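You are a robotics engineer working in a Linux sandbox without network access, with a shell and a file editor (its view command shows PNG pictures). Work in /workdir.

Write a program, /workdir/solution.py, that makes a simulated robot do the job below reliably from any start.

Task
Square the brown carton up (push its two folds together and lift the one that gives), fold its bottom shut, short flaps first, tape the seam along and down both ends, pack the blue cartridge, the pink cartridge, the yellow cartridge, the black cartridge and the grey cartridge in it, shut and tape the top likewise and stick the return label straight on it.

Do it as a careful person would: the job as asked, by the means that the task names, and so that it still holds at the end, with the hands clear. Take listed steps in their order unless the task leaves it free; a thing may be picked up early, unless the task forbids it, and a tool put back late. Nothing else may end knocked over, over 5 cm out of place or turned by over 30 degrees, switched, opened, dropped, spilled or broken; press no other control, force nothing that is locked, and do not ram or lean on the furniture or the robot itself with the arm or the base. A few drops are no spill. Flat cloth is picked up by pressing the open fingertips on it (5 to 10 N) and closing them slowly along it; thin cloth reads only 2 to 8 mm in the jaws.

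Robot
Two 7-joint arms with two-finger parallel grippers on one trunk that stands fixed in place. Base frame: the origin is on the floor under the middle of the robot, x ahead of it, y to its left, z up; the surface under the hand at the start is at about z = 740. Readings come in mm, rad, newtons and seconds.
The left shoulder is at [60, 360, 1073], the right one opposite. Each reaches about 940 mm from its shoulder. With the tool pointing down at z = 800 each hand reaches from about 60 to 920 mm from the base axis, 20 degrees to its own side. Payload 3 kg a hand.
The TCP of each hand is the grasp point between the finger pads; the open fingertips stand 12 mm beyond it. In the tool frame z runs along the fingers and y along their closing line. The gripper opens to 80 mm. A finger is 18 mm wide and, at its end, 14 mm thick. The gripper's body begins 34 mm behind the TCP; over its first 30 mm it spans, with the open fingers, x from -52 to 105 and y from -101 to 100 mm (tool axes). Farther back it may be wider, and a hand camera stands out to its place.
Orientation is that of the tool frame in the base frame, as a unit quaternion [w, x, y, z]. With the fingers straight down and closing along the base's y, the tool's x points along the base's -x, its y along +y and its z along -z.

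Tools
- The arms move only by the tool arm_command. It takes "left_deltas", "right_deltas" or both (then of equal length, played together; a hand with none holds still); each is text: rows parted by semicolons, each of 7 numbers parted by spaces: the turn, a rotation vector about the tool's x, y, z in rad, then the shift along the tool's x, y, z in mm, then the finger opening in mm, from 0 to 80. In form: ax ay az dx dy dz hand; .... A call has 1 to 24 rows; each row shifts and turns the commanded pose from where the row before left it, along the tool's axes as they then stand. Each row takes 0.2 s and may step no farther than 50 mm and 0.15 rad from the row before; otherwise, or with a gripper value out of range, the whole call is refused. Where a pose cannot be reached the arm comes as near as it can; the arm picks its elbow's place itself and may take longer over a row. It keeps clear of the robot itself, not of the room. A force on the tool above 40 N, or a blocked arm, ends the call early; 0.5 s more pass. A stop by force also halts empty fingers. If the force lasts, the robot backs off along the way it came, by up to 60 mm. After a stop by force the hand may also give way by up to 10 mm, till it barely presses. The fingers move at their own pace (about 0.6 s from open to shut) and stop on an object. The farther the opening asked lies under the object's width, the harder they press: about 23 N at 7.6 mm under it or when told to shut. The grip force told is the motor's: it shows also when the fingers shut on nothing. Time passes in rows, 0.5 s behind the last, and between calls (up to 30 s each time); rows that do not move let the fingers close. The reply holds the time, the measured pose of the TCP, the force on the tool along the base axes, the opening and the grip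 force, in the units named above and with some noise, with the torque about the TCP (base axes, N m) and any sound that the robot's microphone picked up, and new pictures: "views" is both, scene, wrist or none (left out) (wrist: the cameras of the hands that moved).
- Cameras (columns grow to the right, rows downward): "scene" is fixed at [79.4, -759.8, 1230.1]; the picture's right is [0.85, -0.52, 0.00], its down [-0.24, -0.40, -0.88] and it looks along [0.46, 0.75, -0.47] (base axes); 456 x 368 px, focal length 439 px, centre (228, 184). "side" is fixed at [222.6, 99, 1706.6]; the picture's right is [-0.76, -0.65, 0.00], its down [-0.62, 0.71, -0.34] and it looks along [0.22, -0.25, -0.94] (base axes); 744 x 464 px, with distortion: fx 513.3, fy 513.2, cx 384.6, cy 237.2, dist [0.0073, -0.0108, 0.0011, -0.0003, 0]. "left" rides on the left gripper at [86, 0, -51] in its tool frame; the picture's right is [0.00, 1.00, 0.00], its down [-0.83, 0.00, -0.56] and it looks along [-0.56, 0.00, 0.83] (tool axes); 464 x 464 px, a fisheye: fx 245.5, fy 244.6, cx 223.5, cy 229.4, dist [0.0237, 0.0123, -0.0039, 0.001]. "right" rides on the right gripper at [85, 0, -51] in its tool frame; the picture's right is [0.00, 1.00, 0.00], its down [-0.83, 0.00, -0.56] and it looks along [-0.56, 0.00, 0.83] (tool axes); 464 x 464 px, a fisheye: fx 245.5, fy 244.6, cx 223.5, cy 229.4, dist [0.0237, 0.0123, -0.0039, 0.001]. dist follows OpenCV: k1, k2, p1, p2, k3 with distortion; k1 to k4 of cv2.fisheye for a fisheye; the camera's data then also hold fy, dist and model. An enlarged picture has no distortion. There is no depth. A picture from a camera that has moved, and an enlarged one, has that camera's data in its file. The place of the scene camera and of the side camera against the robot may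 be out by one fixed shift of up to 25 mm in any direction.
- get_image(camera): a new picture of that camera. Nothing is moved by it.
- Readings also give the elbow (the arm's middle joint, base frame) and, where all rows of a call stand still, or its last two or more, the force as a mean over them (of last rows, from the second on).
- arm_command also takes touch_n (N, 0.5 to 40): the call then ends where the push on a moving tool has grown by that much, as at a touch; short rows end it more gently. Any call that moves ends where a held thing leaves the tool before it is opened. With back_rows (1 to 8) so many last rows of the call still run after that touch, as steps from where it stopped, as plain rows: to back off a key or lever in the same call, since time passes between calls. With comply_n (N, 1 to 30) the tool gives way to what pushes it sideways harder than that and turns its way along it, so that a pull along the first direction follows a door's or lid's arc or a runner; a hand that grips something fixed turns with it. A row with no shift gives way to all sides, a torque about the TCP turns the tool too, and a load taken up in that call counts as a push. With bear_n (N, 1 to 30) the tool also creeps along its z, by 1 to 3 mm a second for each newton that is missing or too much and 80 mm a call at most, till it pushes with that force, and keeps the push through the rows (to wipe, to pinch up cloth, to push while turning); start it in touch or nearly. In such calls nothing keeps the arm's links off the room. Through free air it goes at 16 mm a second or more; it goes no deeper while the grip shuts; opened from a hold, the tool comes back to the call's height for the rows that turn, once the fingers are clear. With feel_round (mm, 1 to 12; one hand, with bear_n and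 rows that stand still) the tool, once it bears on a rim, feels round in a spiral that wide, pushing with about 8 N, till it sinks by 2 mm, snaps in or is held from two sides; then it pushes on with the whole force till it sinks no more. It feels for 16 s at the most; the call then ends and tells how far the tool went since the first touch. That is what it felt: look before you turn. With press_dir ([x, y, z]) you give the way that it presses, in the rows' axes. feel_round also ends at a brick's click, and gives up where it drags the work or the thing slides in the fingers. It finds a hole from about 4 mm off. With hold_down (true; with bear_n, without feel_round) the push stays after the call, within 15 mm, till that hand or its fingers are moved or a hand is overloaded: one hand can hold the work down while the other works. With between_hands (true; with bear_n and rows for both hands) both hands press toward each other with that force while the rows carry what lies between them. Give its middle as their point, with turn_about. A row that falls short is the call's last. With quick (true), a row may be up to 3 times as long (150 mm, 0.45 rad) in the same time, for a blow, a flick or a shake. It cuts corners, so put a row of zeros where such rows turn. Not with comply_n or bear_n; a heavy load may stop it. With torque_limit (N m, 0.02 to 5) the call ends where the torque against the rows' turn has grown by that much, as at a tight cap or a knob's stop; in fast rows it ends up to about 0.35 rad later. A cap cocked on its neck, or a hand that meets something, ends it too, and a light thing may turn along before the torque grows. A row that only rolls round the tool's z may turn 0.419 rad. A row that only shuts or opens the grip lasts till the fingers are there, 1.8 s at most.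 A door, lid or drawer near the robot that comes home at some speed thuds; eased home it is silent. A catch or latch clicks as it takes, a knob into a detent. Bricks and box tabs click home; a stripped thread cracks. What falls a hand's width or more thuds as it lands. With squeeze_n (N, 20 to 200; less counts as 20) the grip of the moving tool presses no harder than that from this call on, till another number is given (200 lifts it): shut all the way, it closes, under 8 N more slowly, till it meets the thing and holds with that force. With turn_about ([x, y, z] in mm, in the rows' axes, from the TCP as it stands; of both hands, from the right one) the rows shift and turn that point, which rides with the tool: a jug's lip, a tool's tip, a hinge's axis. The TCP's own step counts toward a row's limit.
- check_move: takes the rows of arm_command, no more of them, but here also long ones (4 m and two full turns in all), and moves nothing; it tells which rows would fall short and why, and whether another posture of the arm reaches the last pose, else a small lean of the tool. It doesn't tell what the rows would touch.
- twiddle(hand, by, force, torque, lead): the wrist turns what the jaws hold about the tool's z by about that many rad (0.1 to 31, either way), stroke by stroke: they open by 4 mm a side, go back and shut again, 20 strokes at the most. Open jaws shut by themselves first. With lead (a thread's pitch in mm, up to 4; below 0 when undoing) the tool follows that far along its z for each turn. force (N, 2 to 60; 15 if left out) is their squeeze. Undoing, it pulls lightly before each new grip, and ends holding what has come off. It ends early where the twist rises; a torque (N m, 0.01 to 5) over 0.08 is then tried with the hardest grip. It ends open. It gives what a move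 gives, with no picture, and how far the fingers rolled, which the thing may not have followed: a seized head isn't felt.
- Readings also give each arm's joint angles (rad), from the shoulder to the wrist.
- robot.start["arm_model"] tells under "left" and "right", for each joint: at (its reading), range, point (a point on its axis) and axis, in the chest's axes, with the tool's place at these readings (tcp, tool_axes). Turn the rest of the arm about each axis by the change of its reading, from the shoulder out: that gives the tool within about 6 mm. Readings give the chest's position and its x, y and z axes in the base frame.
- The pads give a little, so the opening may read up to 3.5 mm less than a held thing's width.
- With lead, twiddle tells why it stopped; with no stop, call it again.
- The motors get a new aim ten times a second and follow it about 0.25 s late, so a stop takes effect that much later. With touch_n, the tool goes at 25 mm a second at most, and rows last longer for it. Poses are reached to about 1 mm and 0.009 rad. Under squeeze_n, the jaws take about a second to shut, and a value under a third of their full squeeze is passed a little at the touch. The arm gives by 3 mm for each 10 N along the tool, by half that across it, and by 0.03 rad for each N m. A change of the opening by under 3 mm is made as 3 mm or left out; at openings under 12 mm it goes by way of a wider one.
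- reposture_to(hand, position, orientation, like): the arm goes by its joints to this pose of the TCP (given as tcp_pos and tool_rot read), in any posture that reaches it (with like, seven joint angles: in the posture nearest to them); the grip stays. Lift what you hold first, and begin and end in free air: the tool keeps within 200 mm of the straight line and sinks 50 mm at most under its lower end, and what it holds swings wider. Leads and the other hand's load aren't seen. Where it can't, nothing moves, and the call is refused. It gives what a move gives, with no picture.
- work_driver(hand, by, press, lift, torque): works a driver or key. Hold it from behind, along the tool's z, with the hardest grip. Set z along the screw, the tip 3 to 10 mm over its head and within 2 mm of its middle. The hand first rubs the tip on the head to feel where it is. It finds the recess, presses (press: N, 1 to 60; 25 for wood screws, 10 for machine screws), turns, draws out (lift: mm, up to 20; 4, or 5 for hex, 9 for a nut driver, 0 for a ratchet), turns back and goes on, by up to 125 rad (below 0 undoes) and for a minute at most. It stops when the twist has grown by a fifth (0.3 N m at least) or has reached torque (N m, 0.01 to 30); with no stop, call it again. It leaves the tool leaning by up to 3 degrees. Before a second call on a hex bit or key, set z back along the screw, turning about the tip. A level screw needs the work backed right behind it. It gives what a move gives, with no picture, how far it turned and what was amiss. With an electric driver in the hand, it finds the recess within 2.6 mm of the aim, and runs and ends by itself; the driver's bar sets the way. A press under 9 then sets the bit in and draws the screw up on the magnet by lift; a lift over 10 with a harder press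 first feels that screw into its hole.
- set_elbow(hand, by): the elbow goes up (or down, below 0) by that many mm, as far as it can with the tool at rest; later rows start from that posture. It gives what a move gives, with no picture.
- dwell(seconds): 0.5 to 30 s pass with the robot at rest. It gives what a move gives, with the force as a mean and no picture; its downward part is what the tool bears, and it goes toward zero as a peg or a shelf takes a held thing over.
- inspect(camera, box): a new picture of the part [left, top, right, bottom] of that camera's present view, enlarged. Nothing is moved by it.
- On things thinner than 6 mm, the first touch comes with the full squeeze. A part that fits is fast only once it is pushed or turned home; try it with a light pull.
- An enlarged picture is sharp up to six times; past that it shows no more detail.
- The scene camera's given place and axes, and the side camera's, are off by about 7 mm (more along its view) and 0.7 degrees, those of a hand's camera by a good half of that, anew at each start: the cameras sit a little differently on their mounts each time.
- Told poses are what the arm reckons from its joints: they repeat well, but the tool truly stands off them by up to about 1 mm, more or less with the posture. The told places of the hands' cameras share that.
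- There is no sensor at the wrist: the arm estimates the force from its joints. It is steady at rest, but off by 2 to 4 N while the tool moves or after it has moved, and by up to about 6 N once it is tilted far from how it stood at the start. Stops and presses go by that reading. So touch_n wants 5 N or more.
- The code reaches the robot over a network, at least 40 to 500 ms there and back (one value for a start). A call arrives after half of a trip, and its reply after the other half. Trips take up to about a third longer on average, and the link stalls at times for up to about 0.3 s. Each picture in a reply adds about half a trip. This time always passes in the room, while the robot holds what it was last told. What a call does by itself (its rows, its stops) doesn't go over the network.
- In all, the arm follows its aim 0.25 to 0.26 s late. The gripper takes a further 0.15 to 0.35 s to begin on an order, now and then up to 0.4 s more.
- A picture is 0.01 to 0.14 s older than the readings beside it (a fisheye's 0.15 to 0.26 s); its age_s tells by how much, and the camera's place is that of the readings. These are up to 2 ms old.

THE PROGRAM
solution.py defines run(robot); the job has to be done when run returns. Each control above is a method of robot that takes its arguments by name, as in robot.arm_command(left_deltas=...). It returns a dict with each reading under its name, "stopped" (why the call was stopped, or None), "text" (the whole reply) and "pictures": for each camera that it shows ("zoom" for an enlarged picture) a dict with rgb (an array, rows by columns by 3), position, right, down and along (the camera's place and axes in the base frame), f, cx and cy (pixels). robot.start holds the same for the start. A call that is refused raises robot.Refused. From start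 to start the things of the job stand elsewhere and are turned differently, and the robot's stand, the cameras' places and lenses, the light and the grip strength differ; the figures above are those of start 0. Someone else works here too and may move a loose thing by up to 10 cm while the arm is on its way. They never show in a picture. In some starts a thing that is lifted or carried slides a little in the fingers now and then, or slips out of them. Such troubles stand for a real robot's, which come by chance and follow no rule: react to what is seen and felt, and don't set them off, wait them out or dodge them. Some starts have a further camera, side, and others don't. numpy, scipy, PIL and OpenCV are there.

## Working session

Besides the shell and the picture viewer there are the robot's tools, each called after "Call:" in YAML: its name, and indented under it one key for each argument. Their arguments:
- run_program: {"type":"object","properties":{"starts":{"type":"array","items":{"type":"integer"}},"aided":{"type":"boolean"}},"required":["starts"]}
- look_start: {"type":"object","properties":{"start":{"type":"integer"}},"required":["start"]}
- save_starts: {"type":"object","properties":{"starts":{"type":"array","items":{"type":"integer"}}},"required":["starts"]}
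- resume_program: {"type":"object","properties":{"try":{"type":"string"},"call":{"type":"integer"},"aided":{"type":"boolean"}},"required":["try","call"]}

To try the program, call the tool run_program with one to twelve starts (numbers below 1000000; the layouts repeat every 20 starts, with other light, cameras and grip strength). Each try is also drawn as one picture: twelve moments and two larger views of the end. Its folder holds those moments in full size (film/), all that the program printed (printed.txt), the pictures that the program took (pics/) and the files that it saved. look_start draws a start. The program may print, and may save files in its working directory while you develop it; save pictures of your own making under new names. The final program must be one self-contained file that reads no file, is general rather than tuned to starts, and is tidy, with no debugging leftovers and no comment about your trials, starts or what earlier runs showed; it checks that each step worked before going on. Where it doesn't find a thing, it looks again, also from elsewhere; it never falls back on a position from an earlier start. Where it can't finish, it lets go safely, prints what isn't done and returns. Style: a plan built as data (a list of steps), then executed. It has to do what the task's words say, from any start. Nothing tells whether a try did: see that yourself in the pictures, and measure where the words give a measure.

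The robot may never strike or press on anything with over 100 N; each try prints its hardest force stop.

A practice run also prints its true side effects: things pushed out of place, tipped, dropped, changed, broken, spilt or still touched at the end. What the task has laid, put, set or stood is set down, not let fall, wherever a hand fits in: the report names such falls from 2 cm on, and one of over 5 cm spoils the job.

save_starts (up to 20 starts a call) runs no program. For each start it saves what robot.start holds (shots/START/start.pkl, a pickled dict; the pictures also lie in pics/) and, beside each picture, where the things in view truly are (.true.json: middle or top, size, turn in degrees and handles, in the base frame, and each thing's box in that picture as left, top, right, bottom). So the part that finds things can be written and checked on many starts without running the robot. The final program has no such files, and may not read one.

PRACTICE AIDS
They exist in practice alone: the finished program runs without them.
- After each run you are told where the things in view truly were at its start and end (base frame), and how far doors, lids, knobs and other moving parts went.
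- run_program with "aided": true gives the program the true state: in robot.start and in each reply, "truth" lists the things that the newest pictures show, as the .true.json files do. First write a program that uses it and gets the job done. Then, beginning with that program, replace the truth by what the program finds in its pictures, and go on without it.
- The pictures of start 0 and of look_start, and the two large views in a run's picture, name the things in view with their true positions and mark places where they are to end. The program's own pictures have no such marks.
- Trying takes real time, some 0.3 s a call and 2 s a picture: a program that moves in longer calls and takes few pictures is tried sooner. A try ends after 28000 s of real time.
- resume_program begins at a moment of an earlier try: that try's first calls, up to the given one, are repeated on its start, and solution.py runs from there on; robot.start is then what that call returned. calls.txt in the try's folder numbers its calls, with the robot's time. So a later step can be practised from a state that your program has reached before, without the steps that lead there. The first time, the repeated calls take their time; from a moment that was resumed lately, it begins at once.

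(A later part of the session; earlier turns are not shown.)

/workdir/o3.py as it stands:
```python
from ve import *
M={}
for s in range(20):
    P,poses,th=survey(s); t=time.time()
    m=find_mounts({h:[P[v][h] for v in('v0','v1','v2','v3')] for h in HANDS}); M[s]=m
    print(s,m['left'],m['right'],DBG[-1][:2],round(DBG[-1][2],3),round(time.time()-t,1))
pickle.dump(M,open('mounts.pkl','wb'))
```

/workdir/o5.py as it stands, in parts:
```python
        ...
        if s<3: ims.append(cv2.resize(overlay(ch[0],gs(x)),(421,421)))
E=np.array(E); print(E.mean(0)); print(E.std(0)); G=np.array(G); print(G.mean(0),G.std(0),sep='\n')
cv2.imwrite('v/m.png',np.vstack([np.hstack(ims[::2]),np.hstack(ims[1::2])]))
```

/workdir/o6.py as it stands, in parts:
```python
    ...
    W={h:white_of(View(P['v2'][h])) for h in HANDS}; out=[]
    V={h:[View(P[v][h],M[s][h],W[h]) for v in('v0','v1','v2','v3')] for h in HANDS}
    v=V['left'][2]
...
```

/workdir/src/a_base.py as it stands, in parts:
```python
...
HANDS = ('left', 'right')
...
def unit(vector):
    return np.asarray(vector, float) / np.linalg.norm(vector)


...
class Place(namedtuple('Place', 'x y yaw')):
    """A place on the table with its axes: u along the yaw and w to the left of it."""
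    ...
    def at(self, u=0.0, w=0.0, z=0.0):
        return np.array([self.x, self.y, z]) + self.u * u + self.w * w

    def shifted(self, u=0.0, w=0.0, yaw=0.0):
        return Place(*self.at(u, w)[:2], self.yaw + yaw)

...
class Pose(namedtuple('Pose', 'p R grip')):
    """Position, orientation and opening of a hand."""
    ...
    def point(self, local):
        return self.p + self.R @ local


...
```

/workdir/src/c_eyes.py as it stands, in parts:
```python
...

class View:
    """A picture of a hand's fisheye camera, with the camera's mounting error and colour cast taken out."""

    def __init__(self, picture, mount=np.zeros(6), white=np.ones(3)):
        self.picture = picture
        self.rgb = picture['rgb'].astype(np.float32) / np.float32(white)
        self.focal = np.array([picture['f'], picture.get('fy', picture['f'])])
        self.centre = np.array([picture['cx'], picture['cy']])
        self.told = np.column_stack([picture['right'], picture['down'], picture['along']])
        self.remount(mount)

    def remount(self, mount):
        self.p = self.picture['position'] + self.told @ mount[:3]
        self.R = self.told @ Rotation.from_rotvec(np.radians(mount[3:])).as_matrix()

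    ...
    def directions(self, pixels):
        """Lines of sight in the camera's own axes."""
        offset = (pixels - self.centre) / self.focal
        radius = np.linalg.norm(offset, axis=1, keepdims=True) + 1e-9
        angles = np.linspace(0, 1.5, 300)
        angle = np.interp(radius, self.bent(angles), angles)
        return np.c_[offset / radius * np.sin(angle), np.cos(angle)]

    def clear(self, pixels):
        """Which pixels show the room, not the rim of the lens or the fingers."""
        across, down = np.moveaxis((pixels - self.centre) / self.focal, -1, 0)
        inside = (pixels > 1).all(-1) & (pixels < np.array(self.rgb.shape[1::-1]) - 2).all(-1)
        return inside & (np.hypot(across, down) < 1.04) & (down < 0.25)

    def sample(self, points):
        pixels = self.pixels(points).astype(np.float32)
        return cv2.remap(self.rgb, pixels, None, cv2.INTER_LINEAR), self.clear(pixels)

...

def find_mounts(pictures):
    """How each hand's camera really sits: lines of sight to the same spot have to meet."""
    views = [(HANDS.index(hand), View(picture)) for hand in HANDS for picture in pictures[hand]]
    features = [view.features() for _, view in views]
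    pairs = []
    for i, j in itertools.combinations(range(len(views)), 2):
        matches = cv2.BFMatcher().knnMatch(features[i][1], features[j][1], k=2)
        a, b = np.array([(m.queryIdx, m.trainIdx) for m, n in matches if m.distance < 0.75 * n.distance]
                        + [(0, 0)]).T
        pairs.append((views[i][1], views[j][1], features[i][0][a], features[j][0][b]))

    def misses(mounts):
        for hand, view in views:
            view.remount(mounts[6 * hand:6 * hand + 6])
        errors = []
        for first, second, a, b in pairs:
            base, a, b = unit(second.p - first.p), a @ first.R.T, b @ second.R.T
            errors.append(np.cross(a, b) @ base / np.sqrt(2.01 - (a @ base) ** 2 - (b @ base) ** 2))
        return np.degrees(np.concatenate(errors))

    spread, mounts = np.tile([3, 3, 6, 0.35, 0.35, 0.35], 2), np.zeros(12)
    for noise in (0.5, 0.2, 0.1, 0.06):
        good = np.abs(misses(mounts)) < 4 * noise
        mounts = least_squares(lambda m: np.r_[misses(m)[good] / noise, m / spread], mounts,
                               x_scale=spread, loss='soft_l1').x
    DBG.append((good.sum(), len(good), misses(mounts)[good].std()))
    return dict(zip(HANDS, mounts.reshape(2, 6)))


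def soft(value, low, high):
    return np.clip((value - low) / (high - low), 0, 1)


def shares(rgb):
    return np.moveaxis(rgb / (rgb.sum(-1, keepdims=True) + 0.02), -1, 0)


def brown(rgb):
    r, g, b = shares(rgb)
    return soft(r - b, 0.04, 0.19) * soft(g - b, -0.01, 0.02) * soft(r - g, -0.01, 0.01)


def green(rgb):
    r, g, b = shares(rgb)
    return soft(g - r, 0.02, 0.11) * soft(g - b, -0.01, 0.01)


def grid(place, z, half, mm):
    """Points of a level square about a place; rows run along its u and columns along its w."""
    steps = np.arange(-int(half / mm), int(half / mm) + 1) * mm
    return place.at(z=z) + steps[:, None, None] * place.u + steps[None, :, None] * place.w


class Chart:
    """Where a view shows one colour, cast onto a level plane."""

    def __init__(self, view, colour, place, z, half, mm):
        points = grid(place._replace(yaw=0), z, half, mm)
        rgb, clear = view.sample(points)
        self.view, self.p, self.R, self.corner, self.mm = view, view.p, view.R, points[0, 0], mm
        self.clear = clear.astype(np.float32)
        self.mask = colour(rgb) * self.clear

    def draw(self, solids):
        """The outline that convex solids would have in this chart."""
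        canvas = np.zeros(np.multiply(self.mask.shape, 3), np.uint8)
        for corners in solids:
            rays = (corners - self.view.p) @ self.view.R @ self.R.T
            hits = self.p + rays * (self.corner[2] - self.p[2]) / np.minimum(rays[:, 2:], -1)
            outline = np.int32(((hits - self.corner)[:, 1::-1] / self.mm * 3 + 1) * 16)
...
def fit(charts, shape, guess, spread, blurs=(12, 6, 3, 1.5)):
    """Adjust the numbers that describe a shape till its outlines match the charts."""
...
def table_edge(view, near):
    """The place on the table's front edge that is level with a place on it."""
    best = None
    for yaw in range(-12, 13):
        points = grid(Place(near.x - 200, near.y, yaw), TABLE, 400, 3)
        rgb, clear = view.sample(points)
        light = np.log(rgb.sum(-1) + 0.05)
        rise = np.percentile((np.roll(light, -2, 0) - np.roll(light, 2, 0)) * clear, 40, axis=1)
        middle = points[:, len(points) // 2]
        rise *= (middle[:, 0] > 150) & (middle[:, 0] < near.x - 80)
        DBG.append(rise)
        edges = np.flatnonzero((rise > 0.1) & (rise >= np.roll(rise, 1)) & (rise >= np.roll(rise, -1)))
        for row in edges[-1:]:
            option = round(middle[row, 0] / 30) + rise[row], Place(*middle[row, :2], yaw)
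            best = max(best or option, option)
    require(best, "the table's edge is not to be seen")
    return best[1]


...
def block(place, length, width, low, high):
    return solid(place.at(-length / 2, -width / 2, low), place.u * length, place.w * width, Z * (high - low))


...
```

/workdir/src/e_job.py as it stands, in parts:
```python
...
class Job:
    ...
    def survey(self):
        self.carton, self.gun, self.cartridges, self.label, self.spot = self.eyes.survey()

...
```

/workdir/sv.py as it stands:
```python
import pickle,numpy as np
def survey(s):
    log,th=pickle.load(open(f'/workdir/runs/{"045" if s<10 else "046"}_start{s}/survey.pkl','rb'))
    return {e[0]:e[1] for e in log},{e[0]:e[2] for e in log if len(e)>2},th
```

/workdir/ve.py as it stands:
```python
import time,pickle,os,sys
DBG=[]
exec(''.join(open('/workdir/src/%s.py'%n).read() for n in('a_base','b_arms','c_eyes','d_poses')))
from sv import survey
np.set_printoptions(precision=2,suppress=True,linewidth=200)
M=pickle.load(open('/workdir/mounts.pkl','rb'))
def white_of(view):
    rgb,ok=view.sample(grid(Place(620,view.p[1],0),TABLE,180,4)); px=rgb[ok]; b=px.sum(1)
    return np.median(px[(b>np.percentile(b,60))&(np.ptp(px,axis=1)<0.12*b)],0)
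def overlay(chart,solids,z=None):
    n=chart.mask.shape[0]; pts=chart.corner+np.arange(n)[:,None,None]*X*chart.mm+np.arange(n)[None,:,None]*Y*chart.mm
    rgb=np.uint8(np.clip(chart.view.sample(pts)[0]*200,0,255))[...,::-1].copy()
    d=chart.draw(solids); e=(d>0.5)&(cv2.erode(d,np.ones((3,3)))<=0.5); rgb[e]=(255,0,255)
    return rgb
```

View /workdir/v/m.png

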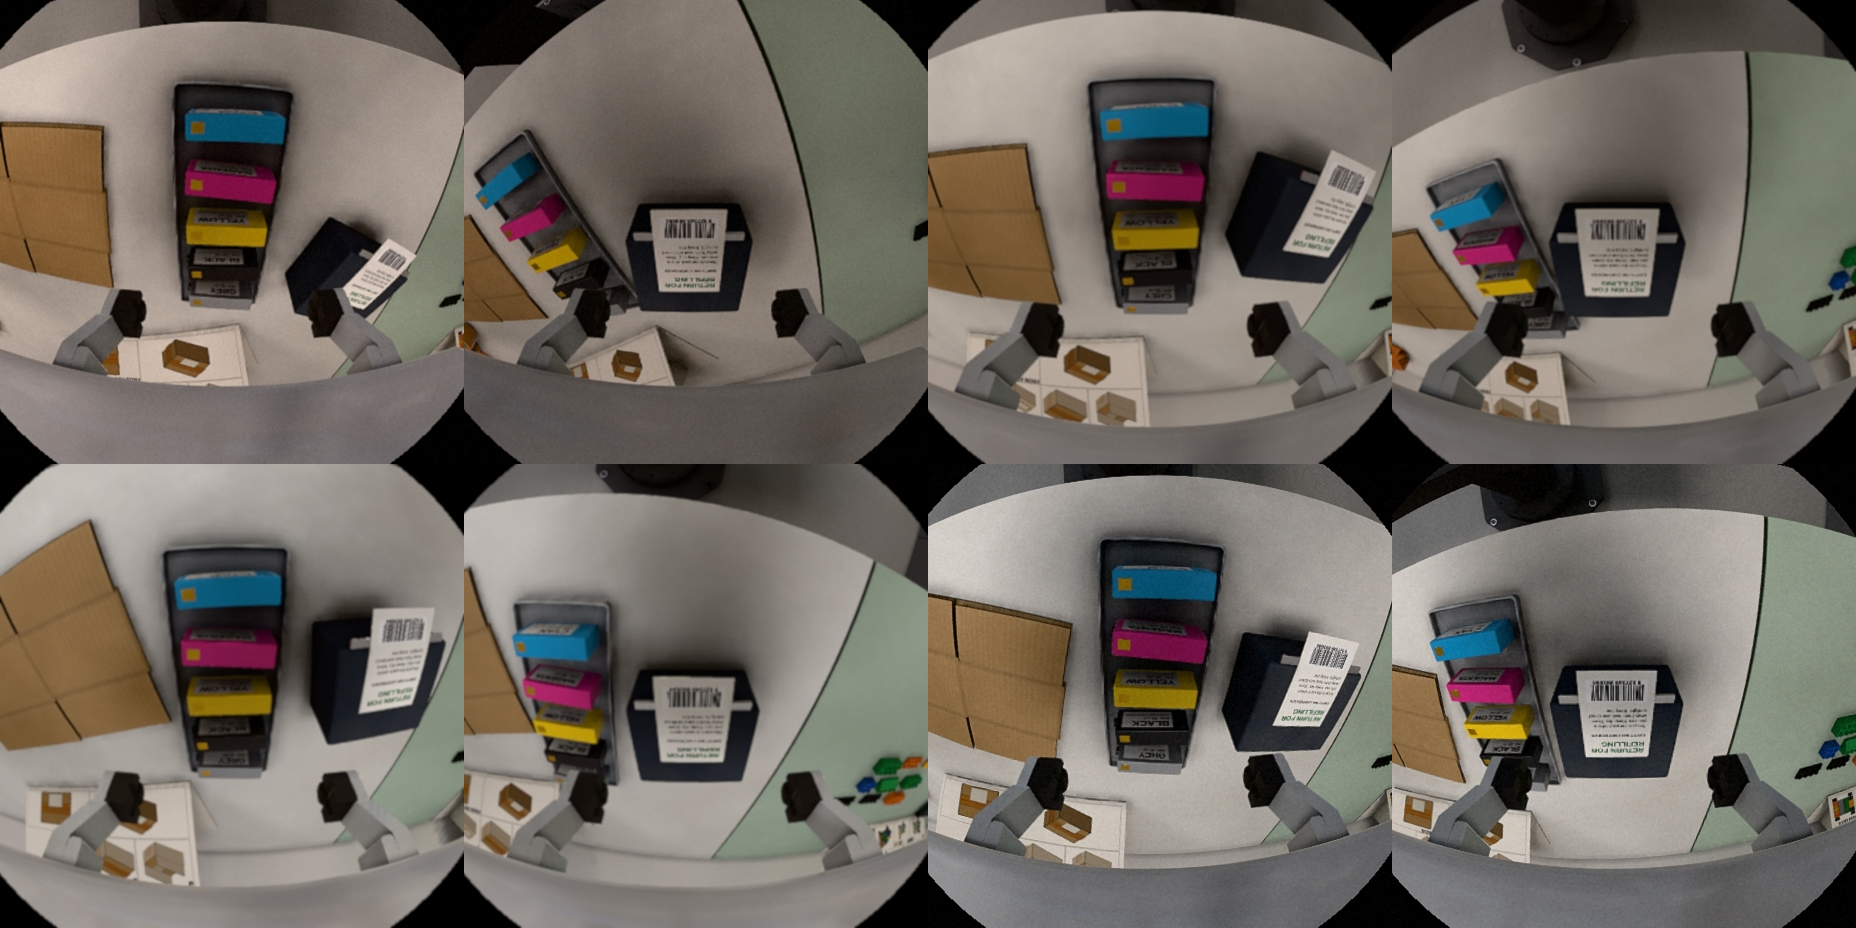

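```bash
cd /workdir && python3 - <<'EOF'
import re
s=open('src/c_eyes.py').read()
s=s.replace("""    def __init__(self, picture, mount=np.zeros(6), white=np.ones(3)):
        self.picture = picture
""","""    def __init__(self, picture, opening=80, mount=np.zeros(6), white=np.ones(3)):
        self.picture, self.opening = picture, opening
""")
s=s.replace("""        return inside & (np.hypot(across, down) < 1.04) & (down < 0.25)
""","""        between = (np.abs(across) < self.opening / 200 - 0.14) & (down < 0.55)
        return inside & (np.hypot(across, down) < 1.04) & (between | (down < 0.25))
""")
s=s.replace("        DBG.append(rise)\n","")
open('src/c_eyes.py','w').write(s)
EOF
sed -i 's/View(P\[v\]\[h\],M/View(P[v][h],80,M/; s/View(P\[.g2.\]\[.right.\],M/View(P["g2"]["right"],80,M/' o5.py o6.py
python3 o3.py | cut -c1-150 | tail -20
cat > o8.py <<'EOF'
from ve import *
import colorsys
def st(px):
    r,g,b=np.median(px,0); return [ (g-b)/(r-b+1e-6),(r-b)/(r+g+b),(r+g+b)/3]
A={}
for s in range(20):
    P,poses,th=survey(s)
    W={h:white_of(View(P['v2'][h])) for h in HANDS}
    V={h:View(P['v2'][h],80,M[s][h],W[h]) for h in HANDS}
    c=th['brown carton']; F=Place(*c['centre'][:2],c['yaw']).shifted(75)
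    def add(n,v,p,z,h): rgb,ok=v.sample(grid(p,z,h,1)); ok.any() and A.setdefault(n,[]).append(st(rgb[ok]))
    add('card',V['right'],F,748,80); add('cardL',V['left'],F.shifted(-120),748,40)
    g=th.get('green tape gun')
    if g: G=Place(*g['centre'][:2],g['yaw']).shifted(-84.7,-17); add('roll',V['right'],G.shifted(122,26.5+44),792,3)
    for k in th:
        if 'shirt' in k: add('shirt',V['right'],Place(*th[k]['centre'][:2],0),770,20)
    for n in('blue','pink','yellow','black','grey'):
        c=th[n+' cartridge']; p=Place(*c['centre'][:2],c['yaw']); add(n,V['left'],p,784,6); add(n+'chip',V['left'],p.shifted(30),784,2)
    c=th['label feeder']; p=Place(*c['centre'][:2],c['yaw']+90); add('feeder',V['left'],p.shifted(20,-45),812,6)
    c=th['cartridge tray']; p=Place(*c['centre'][:2],c['yaw']+90); add('tray',V['left'],p.shifted(-84,0),745,6)
for n,a in A.items(): a=np.array(a); print(n,len(a),a.min(0),np.median(a,0),a.max(0))
EOF
python3 o8.py
```

```text
0 [ -1.31   2.85 -13.21  -0.25   0.07   0.27] [  0.54   1.38 -13.39  -0.02  -0.05   0.08] (np.int64(985), 2128) 0.091 1.9
1 [-2.52  4.71 -5.61  0.02  0.95 -0.36] [-0.63  3.58  0.55 -0.14  0.01 -0.39] (np.int64(995), 1812) 0.101 1.7
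2 [ 4.88 -4.15  5.21 -0.79 -0.27  0.21] [-2.16 -0.23  0.16 -0.53  0.39 -0.11] (np.int64(782), 1744) 0.095 1.5
3 [ 4.41  2.42  6.3  -0.53 -0.25  0.17] [-3.92  1.79  5.37  0.53  0.04  0.41] (np.int64(571), 1356) 0.094 1.5
4 [-0.06  2.83 11.63 -0.1   0.05  0.01] [ 3.16 -1.54 -2.72 -0.17  0.22  0.03] (np.int64(540), 1378) 0.09 1.8
5 [-4.15 -0.08  4.11 -0.16  0.22 -0.28] [-2.85  3.4   5.24 -0.17  0.39 -0.08] (np.int64(499), 1144) 0.105 1.6
6 [-2.82  0.6   1.49 -0.12  0.15 -0.17] [ 1.71  7.08 -5.33  0.4   0.08  0.19] (np.int64(708), 1734) 0.091 1.7
7 [ 0.71  0.22 -3.68  0.04  0.39 -0.27] [-3.72  1.27  0.46  0.21 -0.14  0.16] (np.int64(598), 1827) 0.105 1.5
8 [ 3.21  4.59 -4.83 -0.16  0.07 -0.37] [ 6.42  0.97 -4.69 -0.31  0.35 -0.43] (np.int64(1046), 2306) 0.098 1.7
9 [-2.29 -3.12  2.38 -0.36 -0.21  0.18] [ 0.06 -3.48  4.04  0.11  0.12 -0.08] (np.int64(505), 1033) 0.096 1.5
10 [ 1.01 -1.39 -1.69  0.38  0.21 -0.64] [-3.88  0.61 -1.03 -0.44  0.5  -0.16] (np.int64(972), 2026) 0.086 1.7
11 [ 2.04  0.93  2.12 -0.16  0.62  0.28] [-2.04  2.32 -6.66 -0.44  0.28 -0.43] (np.int64(832), 1709) 0.102 1.8
12 [ 3.48 -2.06  0.44 -1.03  0.21  0.28] [-0.64 -2.4  -1.64 -0.17 -0.16  0.02] (np.int64(1012), 2187) 0.089 1.7
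13 [ 1.65  2.58  3.08 -0.46 -0.05 -0.05] [ 1.74  3.98 -1.49 -0.49  0.12  0.29] (np.int64(965), 1895) 0.094 1.7
14 [-3.22  4.53 -3.05  0.01 -0.07 -0.01] [-0.77  3.47 -2.48 -0.06 -0.44 -0.3 ] (np.int64(803), 1740) 0.093 1.7
15 [ 0.32 -5.28  4.79  0.06  0.37 -0.05] [ -2.7   -2.83 -11.46  -0.03  -0.1   -0.19] (np.int64(1005), 1890) 0.094 1.7
16 [-0.98  4.79  0.36 -0.06  0.11  0.15] [ 0.32  3.69 -3.36  0.13  0.09  0.1 ] (np.int64(421), 942) 0.093 1.5
17 [ 1.28  1.24  4.05  0.5  -0.09  0.22] [ 0.43  0.82  2.73 -0.06 -0.4   0.36] (np.int64(599), 1429) 0.094 1.7
18 [ 0.01  1.04 -3.15 -0.18 -0.27  0.04] [ 2.83  2.54  6.67 -0.04  0.35 -0.17] (np.int64(658), 2295) 0.095 1.5
19 [-1.43  0.21  0.9  -0.46  0.04  0.29] [-4.5   4.31  1.84  0.11  0.17  0.  ] (np.int64(832), 2147) 0.091 1.6
card 20 [0.56 0.19 0.52] [0.58 0.21 0.58] [0.61 0.26 0.63]
cardL 20 [0.55 0.19 0.59] [0.57 0.2  0.67] [0.59 0.24 0.73]
roll 18 [0.38 0.09 0.46] [0.53 0.31 0.56] [0.67 0.52 0.94]
blue 20 [ 0.36 -0.41  0.68] [ 0.38 -0.38  0.8 ] [ 0.4  -0.33  0.87]
bluechip 20 [0.69 0.02 0.7 ] [0.75 0.19 0.86] [1.61 0.37 1.14]
pink 20 [-1.2   0.14  0.69] [-1.07  0.15  0.83] [-0.99  0.16  0.9 ]
pinkchip 20 [0.39 0.12 0.68] [0.59 0.3  0.89] [0.71 0.42 1.23]
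yellow 20 [0.78 0.29 0.67] [0.81 0.38 0.9 ] [0.82 0.45 0.95]
yellowchip 20 [0.67 0.18 0.48] [0.76 0.44 0.77] [0.8  0.54 1.16]
black 20 [-8.96 -0.04  0.15] [ 0.98 -0.02  0.3 ] [14.58  0.04  0.45]
blackchip 20 [0.71 0.16 0.46] [0.74 0.38 0.68] [0.78 0.46 1.17]
grey 20 [ 0.53 -0.03  0.5 ] [ 0.66 -0.03  0.79] [ 0.79 -0.02  0.82]
greychip 20 [0.68 0.19 0.48] [0.72 0.31 0.64] [0.75 0.43 0.91]
feeder 20 [ 0.43 -0.17  0.19] [ 0.61 -0.09  0.26] [ 0.93 -0.06  0.36]
tray 20 [-48.54  -0.03   0.43] [ 0.61 -0.01  0.53] [1.81 0.12 0.64]
```

```bash
cd /workdir && sed -i "s/^E=np.array(E); print(E.mean(0))/E=np.array(E); print(E[:,[0,1,2,10,11,12,13,14]].round(1)); print(E.mean(0))/" o5.py && python3 o5.py
```

```text
[[ -0.6  -0.1   0.5  -1.3   0.2  -0.2 366.  251.8]
 [  2.7   3.7   0.6   1.    3.8  -0.1 362.4 248.4]
 [ -0.1   0.5   0.2  -0.3   0.6  -0.3 360.2 246.4]
 [  0.4   1.8   0.5  -0.2   0.   -0.2 362.9 248.5]
 [  2.2  -0.2   0.3   1.6  -0.8  -0.5 366.  251.4]
 [  0.    0.8   0.4  -0.5   0.6  -0.3 362.8 248.7]
 [  0.6   1.8   0.4   0.1   1.2  -0.2 362.7 248.6]
 [  1.4   1.9   0.9  -0.3   2.1   0.4 364.5 248.9]
 [ -1.4   1.4   0.7  -1.6   1.8   0.  364.7 249.9]
 [ -0.9  -2.5  -0.1   0.2  -1.3  -0.8 363.2 249. ]
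 [  1.6   1.6   0.4   1.2   2.2  -0.3 362.  247.8]
 [  1.7   1.3   0.9   2.2   2.    0.3 365.3 250.8]
 [ -0.2   0.7   0.1   0.1   0.3  -0.6 364.7 250.5]
 [  1.3  -0.4   0.7   2.1   0.8  -0.1 362.7 249.6]
 [  0.6   3.5   1.    0.4   3.2   0.3 362.8 249. ]
 [  1.   -0.2   0.1   1.   -0.9  -0.6 365.9 250.5]
 [  1.4   0.3   0.6   1.    0.7  -0.  365.  250. ]
 [  1.2   0.2   0.2  -0.    0.7  -0.7 366.8 251.7]
 [  1.8   2.9   1.    0.8   3.8   0.4 359.3 245.6]
 [  1.5   1.8   1.2   1.4   2.7   0.5 359.7 247.1]]
[  0.8    1.03   0.54 363.52 248.36  -0.44   1.44   0.08 361.86 249.81   0.44   1.19  -0.16 363.48 249.21   1.83   1.73   0.4  366.46 249.77]
[1.04 1.43 0.35 2.29 1.69 1.69 1.24 0.38 2.84 1.72 0.99 1.46 0.37 2.09 1.65 1.8  1.33 0.39 2.23 1.58]
[ 85.99  17.45   0.03 123.32  26.93  36.31 128.14  21.17   0.96   4.1 ]
[1.95 1.02 0.4  1.06 0.22 0.36 1.18 0.24 0.   1.85]
```

```bash
cd /workdir && cat > o9.py <<'EOF'
from ve import *
def tips(pics):
    v=View(pics[0]); light=np.max([p['rgb'].mean(-1)/np.percentile(p['rgb'].mean(-1),90) for p in pics],0)
    px=np.indices(light.shape)[::-1].reshape(2,-1).T; a,d=((px-v.centre)/v.focal).T; dark=soft(light.ravel(),0.55,0.4); out=[]
    for side in(-1,1):
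        w=dark*(np.hypot(a-side*0.44,d-0.39)<0.2); out.append((w@px)/w.sum())
    return v.directions(np.array(out)),light,out
R=[];ims=[]
for s in range(20):
    P,poses,th=survey(s)
    for h in HANDS:
        pics=[P[v][h] for v in('v0','v1','v2','v3')]; d,light,px=tips(pics)
        v=View(pics[0],80,M[s][h]); p,Rt=poses['v0'][h]
        o=(v.p-p)@Rt; dd=d@v.R.T@Rt
        R.append((o,dd,h,(View(pics[0]).p-p)@Rt))
        if s<4:
            im=np.uint8(np.clip(light*200,0,255)); [cv2.circle(im,tuple(np.int32(q)),2,255,-1) for q in px]; ims.append(im[250:400])
for h in HANDS:
  print(h,np.mean([r[3] for r in R if r[2]==h],0),np.std([r[3] for r in R if r[2]==h],0))
  for k in(0,1):
    H=np.array([o+dd[k]*(0-o[2])/dd[k][2] for o,dd,hh,_ in R if hh==h]); print(H.mean(0),H.std(0))
print(np.array([[*(o+dd[0]*(0-o[2])/dd[0][2])[:2],*(o+dd[1]*(0-o[2])/dd[1][2])[:2]] for o,dd,hh,_ in R]).reshape(20,8).round(1))
cv2.imwrite('v/m.png',np.vstack([np.hstack(ims[i:i+2]) for i in range(0,8,2)]))
EOF
python3 o9.py
```

```text
left [ 86.23   0.03 -51.61] [0.53 0.39 0.28]
[  2.77 -43.19   0.  ] [2.68 2.16 0.  ]
[ 3.12 43.31 -0.  ] [2.64 1.77 0.  ]
right [ 86.47  -0.04 -51.5 ] [0.38 0.17 0.38]
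[  3.56 -42.75   0.  ] [3.25 2.12 0.  ]
[ 3.92 42.47 -0.  ] [2.89 1.64 0.  ]
[[ -0.6 -45.7   0.8  45.2   2.5 -46.2   2.8  43. ]
 [  0.8 -47.6   1.7  42.2   2.2 -42.8   2.7  41.5]
 [  7.9 -37.6   8.3  43.    4.4 -40.    5.1  43.2]
 [  3.9 -42.    3.3  41.9   4.  -40.    3.8  43.1]
 [  2.  -43.4   1.3  44.3   5.2 -43.9   4.5  42.4]
 [  3.9 -45.7   4.5  41.8   9.1 -41.3   9.3  39.8]
 [  3.6 -44.3   3.6  41.9  -2.5 -44.8   0.2  44.7]
 [  6.2 -42.6   6.4  43.2   2.  -44.6   2.3  43.6]
 [ -1.2 -44.    1.8  44.9   3.1 -42.4   3.5  42. ]
 [  4.6 -41.6   3.4  42.3  10.9 -40.2   9.7  39.6]
 [  4.3 -44.    4.4  41.2   5.4 -42.6   6.6  40.5]
 [  2.6 -43.9   3.2  44.5   6.3 -44.1   7.4  42. ]
 [  1.8 -44.6   0.9  44.3   4.2 -44.    3.5  42.6]
 [  0.4 -42.5  -0.2  46.6   1.7 -45.    1.2  42.6]
 [  0.2 -41.2   1.7  44.7  -0.9 -41.2   0.1  46.5]
 [ -0.1 -45.5   0.1  45.6   2.6 -44.8   3.   43.7]
 [  1.1 -43.9   1.   43.4   2.6 -41.9   2.9  43.7]
 [  0.5 -41.9   0.6  44.8   0.8 -44.8   0.7  42.3]
 [  5.2 -41.    6.3  39.3   7.8 -37.7   8.4  39.9]
 [  8.2 -41.1   9.3  41.3  -0.5 -42.5   0.8  42.5]]
```

View /workdir/v/m.png

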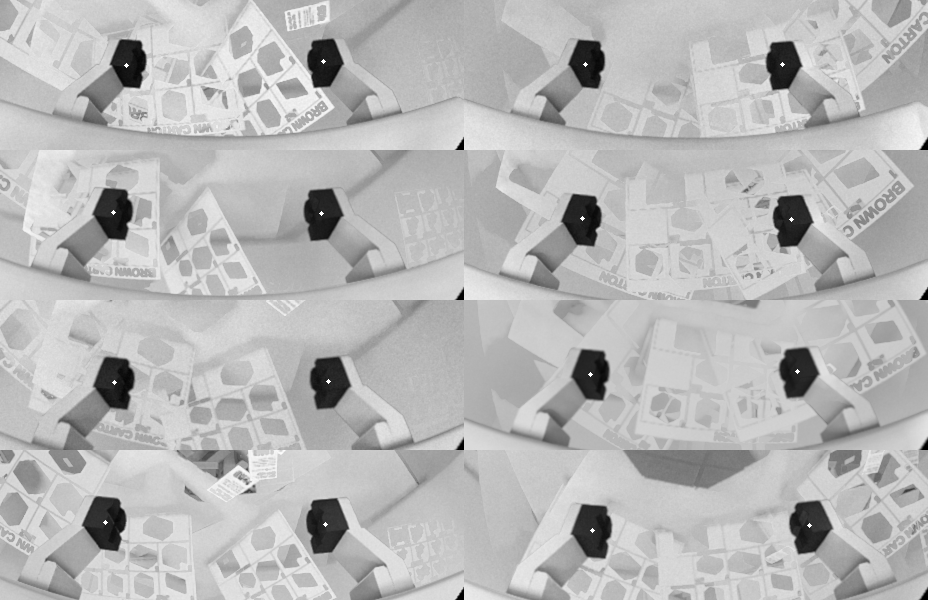

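```bash
cd /workdir && python3 - <<'EOF'
s=open('src/c_eyes.py').read()
a=s.index("def find_mounts"); b=s.index("def soft(")
s=s[:a]+'''def soft(value, low, high):
    return np.clip((value - low) / (high - low), 0, 1)


def fingertips(views):
    """Lines of sight to the two open fingertips, which are black in all views of their hand."""
    light = np.max([view.rgb.mean(-1) / np.percentile(view.rgb.mean(-1), 90) for view in views], 0)
    pixels = np.indices(light.shape)[::-1].reshape(2, -1).T
    across, down = ((pixels - views[0].centre) / views[0].focal).T
    weights = [soft(light.ravel(), 0.55, 0.4) * (np.hypot(across - side, down - 0.39) < 0.2) for side in (-0.44, 0.44)]
    return views[0].directions(np.array([weight @ pixels / weight.sum() for weight in weights]))


def find_mounts(views, poses):
    """How each hand's camera really sits: lines of sight to the same spot have to meet.

    The views of each hand end with one that was taken in the given pose of that hand.
    """
    features = [(view, *view.features()) for hand in HANDS for view in views[hand]]
    pairs = []
    for (first, rays, looks), (second, other_rays, other_looks) in itertools.combinations(features, 2):
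        matches = cv2.BFMatcher().knnMatch(looks, other_looks, k=2)
        a, b = np.array([(m.queryIdx, m.trainIdx) for m, n in matches if m.distance < 0.75 * n.distance]
                        + [(0, 0)]).T
        pairs.append((first, second, rays[a], other_rays[b]))
    tips = {hand: fingertips(views[hand]) for hand in HANDS}

    def misses(mounts):
        for hand, mount in zip(HANDS, mounts.reshape(2, 6)):
            for view in views[hand]:
                view.remount(mount)
        errors = []
        for first, second, a, b in pairs:
            base, a, b = unit(second.p - first.p), a @ first.R.T, b @ second.R.T
            errors.append(np.cross(a, b) @ base / np.sqrt(2.01 - (a @ base) ** 2 - (b @ base) ** 2))
        return np.degrees(np.concatenate(errors))

    def errors(mounts):
        spots = misses(mounts)[good] / noise
        own = [np.cross(views[hand][-1].R @ ray, poses[hand].point(tip) - views[hand][-1].p) / TN
               for hand in HANDS for ray, tip in zip(tips[hand], OPEN_TIPS)]
        return np.r_[spots / np.sqrt(1 + np.abs(spots)), np.ravel(own), mounts / spread]

    spread, mounts = np.tile([3, 3, 5, 0.35, 0.35, 0.35], 2), np.zeros(12)
    for noise in (0.5, 0.2, 0.1, 0.08):
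        good = np.abs(misses(mounts)) < 4 * noise
        mounts = least_squares(errors, mounts, x_scale=spread).x
    DBG.append((good.sum(), len(good), misses(mounts)[good].std(), (errors(mounts)**2).sum()))
    return dict(zip(HANDS, mounts.reshape(2, 6)))


'''+s[b:].replace('''def soft(value, low, high):
    return np.clip((value - low) / (high - low), 0, 1)


''','')
s=s.replace("class View:","OPEN_TIPS = np.array([[3.3, -43.0, 0.0], [3.3, 43.0, 0.0]])    # their middles in the tool frame\n\n\nclass View:")
open('src/c_eyes.py','w').write(s)
EOF
cat > o3.py <<'EOF'
from ve import *
import ve
ve.TN=float(sys.argv[1]); ve.OPEN_TIPS[:,0]=float(sys.argv[2]); ve.OPEN_TIPS[:,1]=[-float(sys.argv[3]),float(sys.argv[3])]
M={};E=[]
for s in range(20):
    P,poses,th=survey(s); t=time.time()
    m=find_mounts({h:[View(P[v][h]) for v in('v0','v1','v2','v3')] for h in HANDS},{h:Pose(*poses['v3'][h],80) for h in HANDS}); M[s]=m
    c=th['brown carton']; F=Place(*c['centre'][:2],c['yaw']).shifted(75); out=[]
    for k in ('v0','v2'):
        v=View(P[k]['right'],80,m['right'],white_of(View(P['v2']['right'])))
        x=fit([Chart(v,brown,F,748,240,2)],lambda v:[block(Place(*v[:3]),v[3],v[4],741,748)],[*F,364,249],[50,50,20,20,20],(3,1.5)); d=Place(*x[:3]).at()-F.at(); out+=[d@F.u,d@F.w,x[2]-F.yaw,*x[3:]]
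    E.append(out)
E=np.array(E); A=np.array([list(m.values()) for m in M.values()]).reshape(-1,6)
print(sys.argv[1:],'cost',np.mean([d[3] for d in DBG]).round(1),A.mean(0),A.std(0)); print(E.mean(0),E.std(0),np.abs(E[:,[0,1,5,6]]).max(0),sep='\n')
pickle.dump(M,open('mounts.pkl','wb'))
EOF
(python3 o3.py 0.3 3.3 43 & python3 o3.py 0.3 2.0 43; wait)
```

```text
['0.3', '3.3', '43'] cost 539.4 [-0.2   1.2  -0.5  -0.13  0.1  -0.01] [2.66 2.49 4.7  0.31 0.24 0.26]
[  0.91   0.85   0.51 363.66 248.46   0.57   1.05  -0.18 363.75 249.39]
[0.96 1.08 0.3  1.58 1.24 0.99 1.07 0.32 1.57 1.22]
[2.32 2.88 2.62 3.02]
['0.3', '2.0', '43'] cost 544.2 [-0.23  2.16 -0.16 -0.05  0.1  -0.02] [2.64 2.54 4.72 0.31 0.24 0.27]
[  0.94   1.18   0.54 363.61 248.32   0.61   1.43  -0.15 363.57 249.31]
[0.96 1.1  0.3  1.59 1.3  1.02 1.09 0.31 1.53 1.22]
[2.41 3.29 2.8  3.6 ]
```

```bash
cd /workdir && (python3 o3.py 0.3 4.5 43 & python3 o3.py 0.3 4.5 43.4; wait); (python3 o3.py 0.3 5.5 42.7 & python3 o3.py 0.15 4.5 43; wait)
```

```text
['0.3', '4.5', '43.4'] cost 545.5 [-0.15  0.03 -1.39 -0.23  0.09  0.01] [2.69 2.46 4.68 0.32 0.24 0.26]
[  0.84   0.49   0.46 364.05 248.85   0.5    0.62  -0.23 364.28 249.69]
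[0.93 1.05 0.3  1.54 1.18 0.91 1.08 0.32 1.6  1.25]
[2.24 2.54 2.32 2.62]
['0.3', '4.5', '43'] cost 540.9 [-0.15  0.31 -0.81 -0.2   0.09  0.01] [2.66 2.45 4.69 0.31 0.24 0.26]
[  0.87   0.58   0.48 363.73 248.55   0.52   0.74  -0.21 363.85 249.45]
[0.93 1.07 0.3  1.58 1.23 0.95 1.1  0.32 1.58 1.22]
[2.22 2.58 2.4  2.73]
['0.15', '4.5', '43'] cost 555.1 [-0.19  0.17 -0.97 -0.2   0.09  0.02] [2.7  2.51 4.61 0.32 0.24 0.26]
[  0.86   0.4    0.46 363.88 248.68   0.52   0.57  -0.23 364.07 249.57]
[0.91 0.92 0.29 1.48 1.2  0.94 0.93 0.31 1.58 1.2 ]
[2.23 2.35 2.39 2.21]
['0.3', '5.5', '42.7'] cost 548.0 [-0.13 -0.21 -0.64 -0.23  0.09  0.02] [2.64 2.41 4.66 0.32 0.24 0.26]
[  0.82   0.41   0.46 363.51 248.49   0.48   0.56  -0.23 363.68 249.33]
[0.94 1.06 0.3  1.58 1.21 0.94 1.1  0.32 1.56 1.2 ]
[2.18 2.62 2.28 2.52]
```

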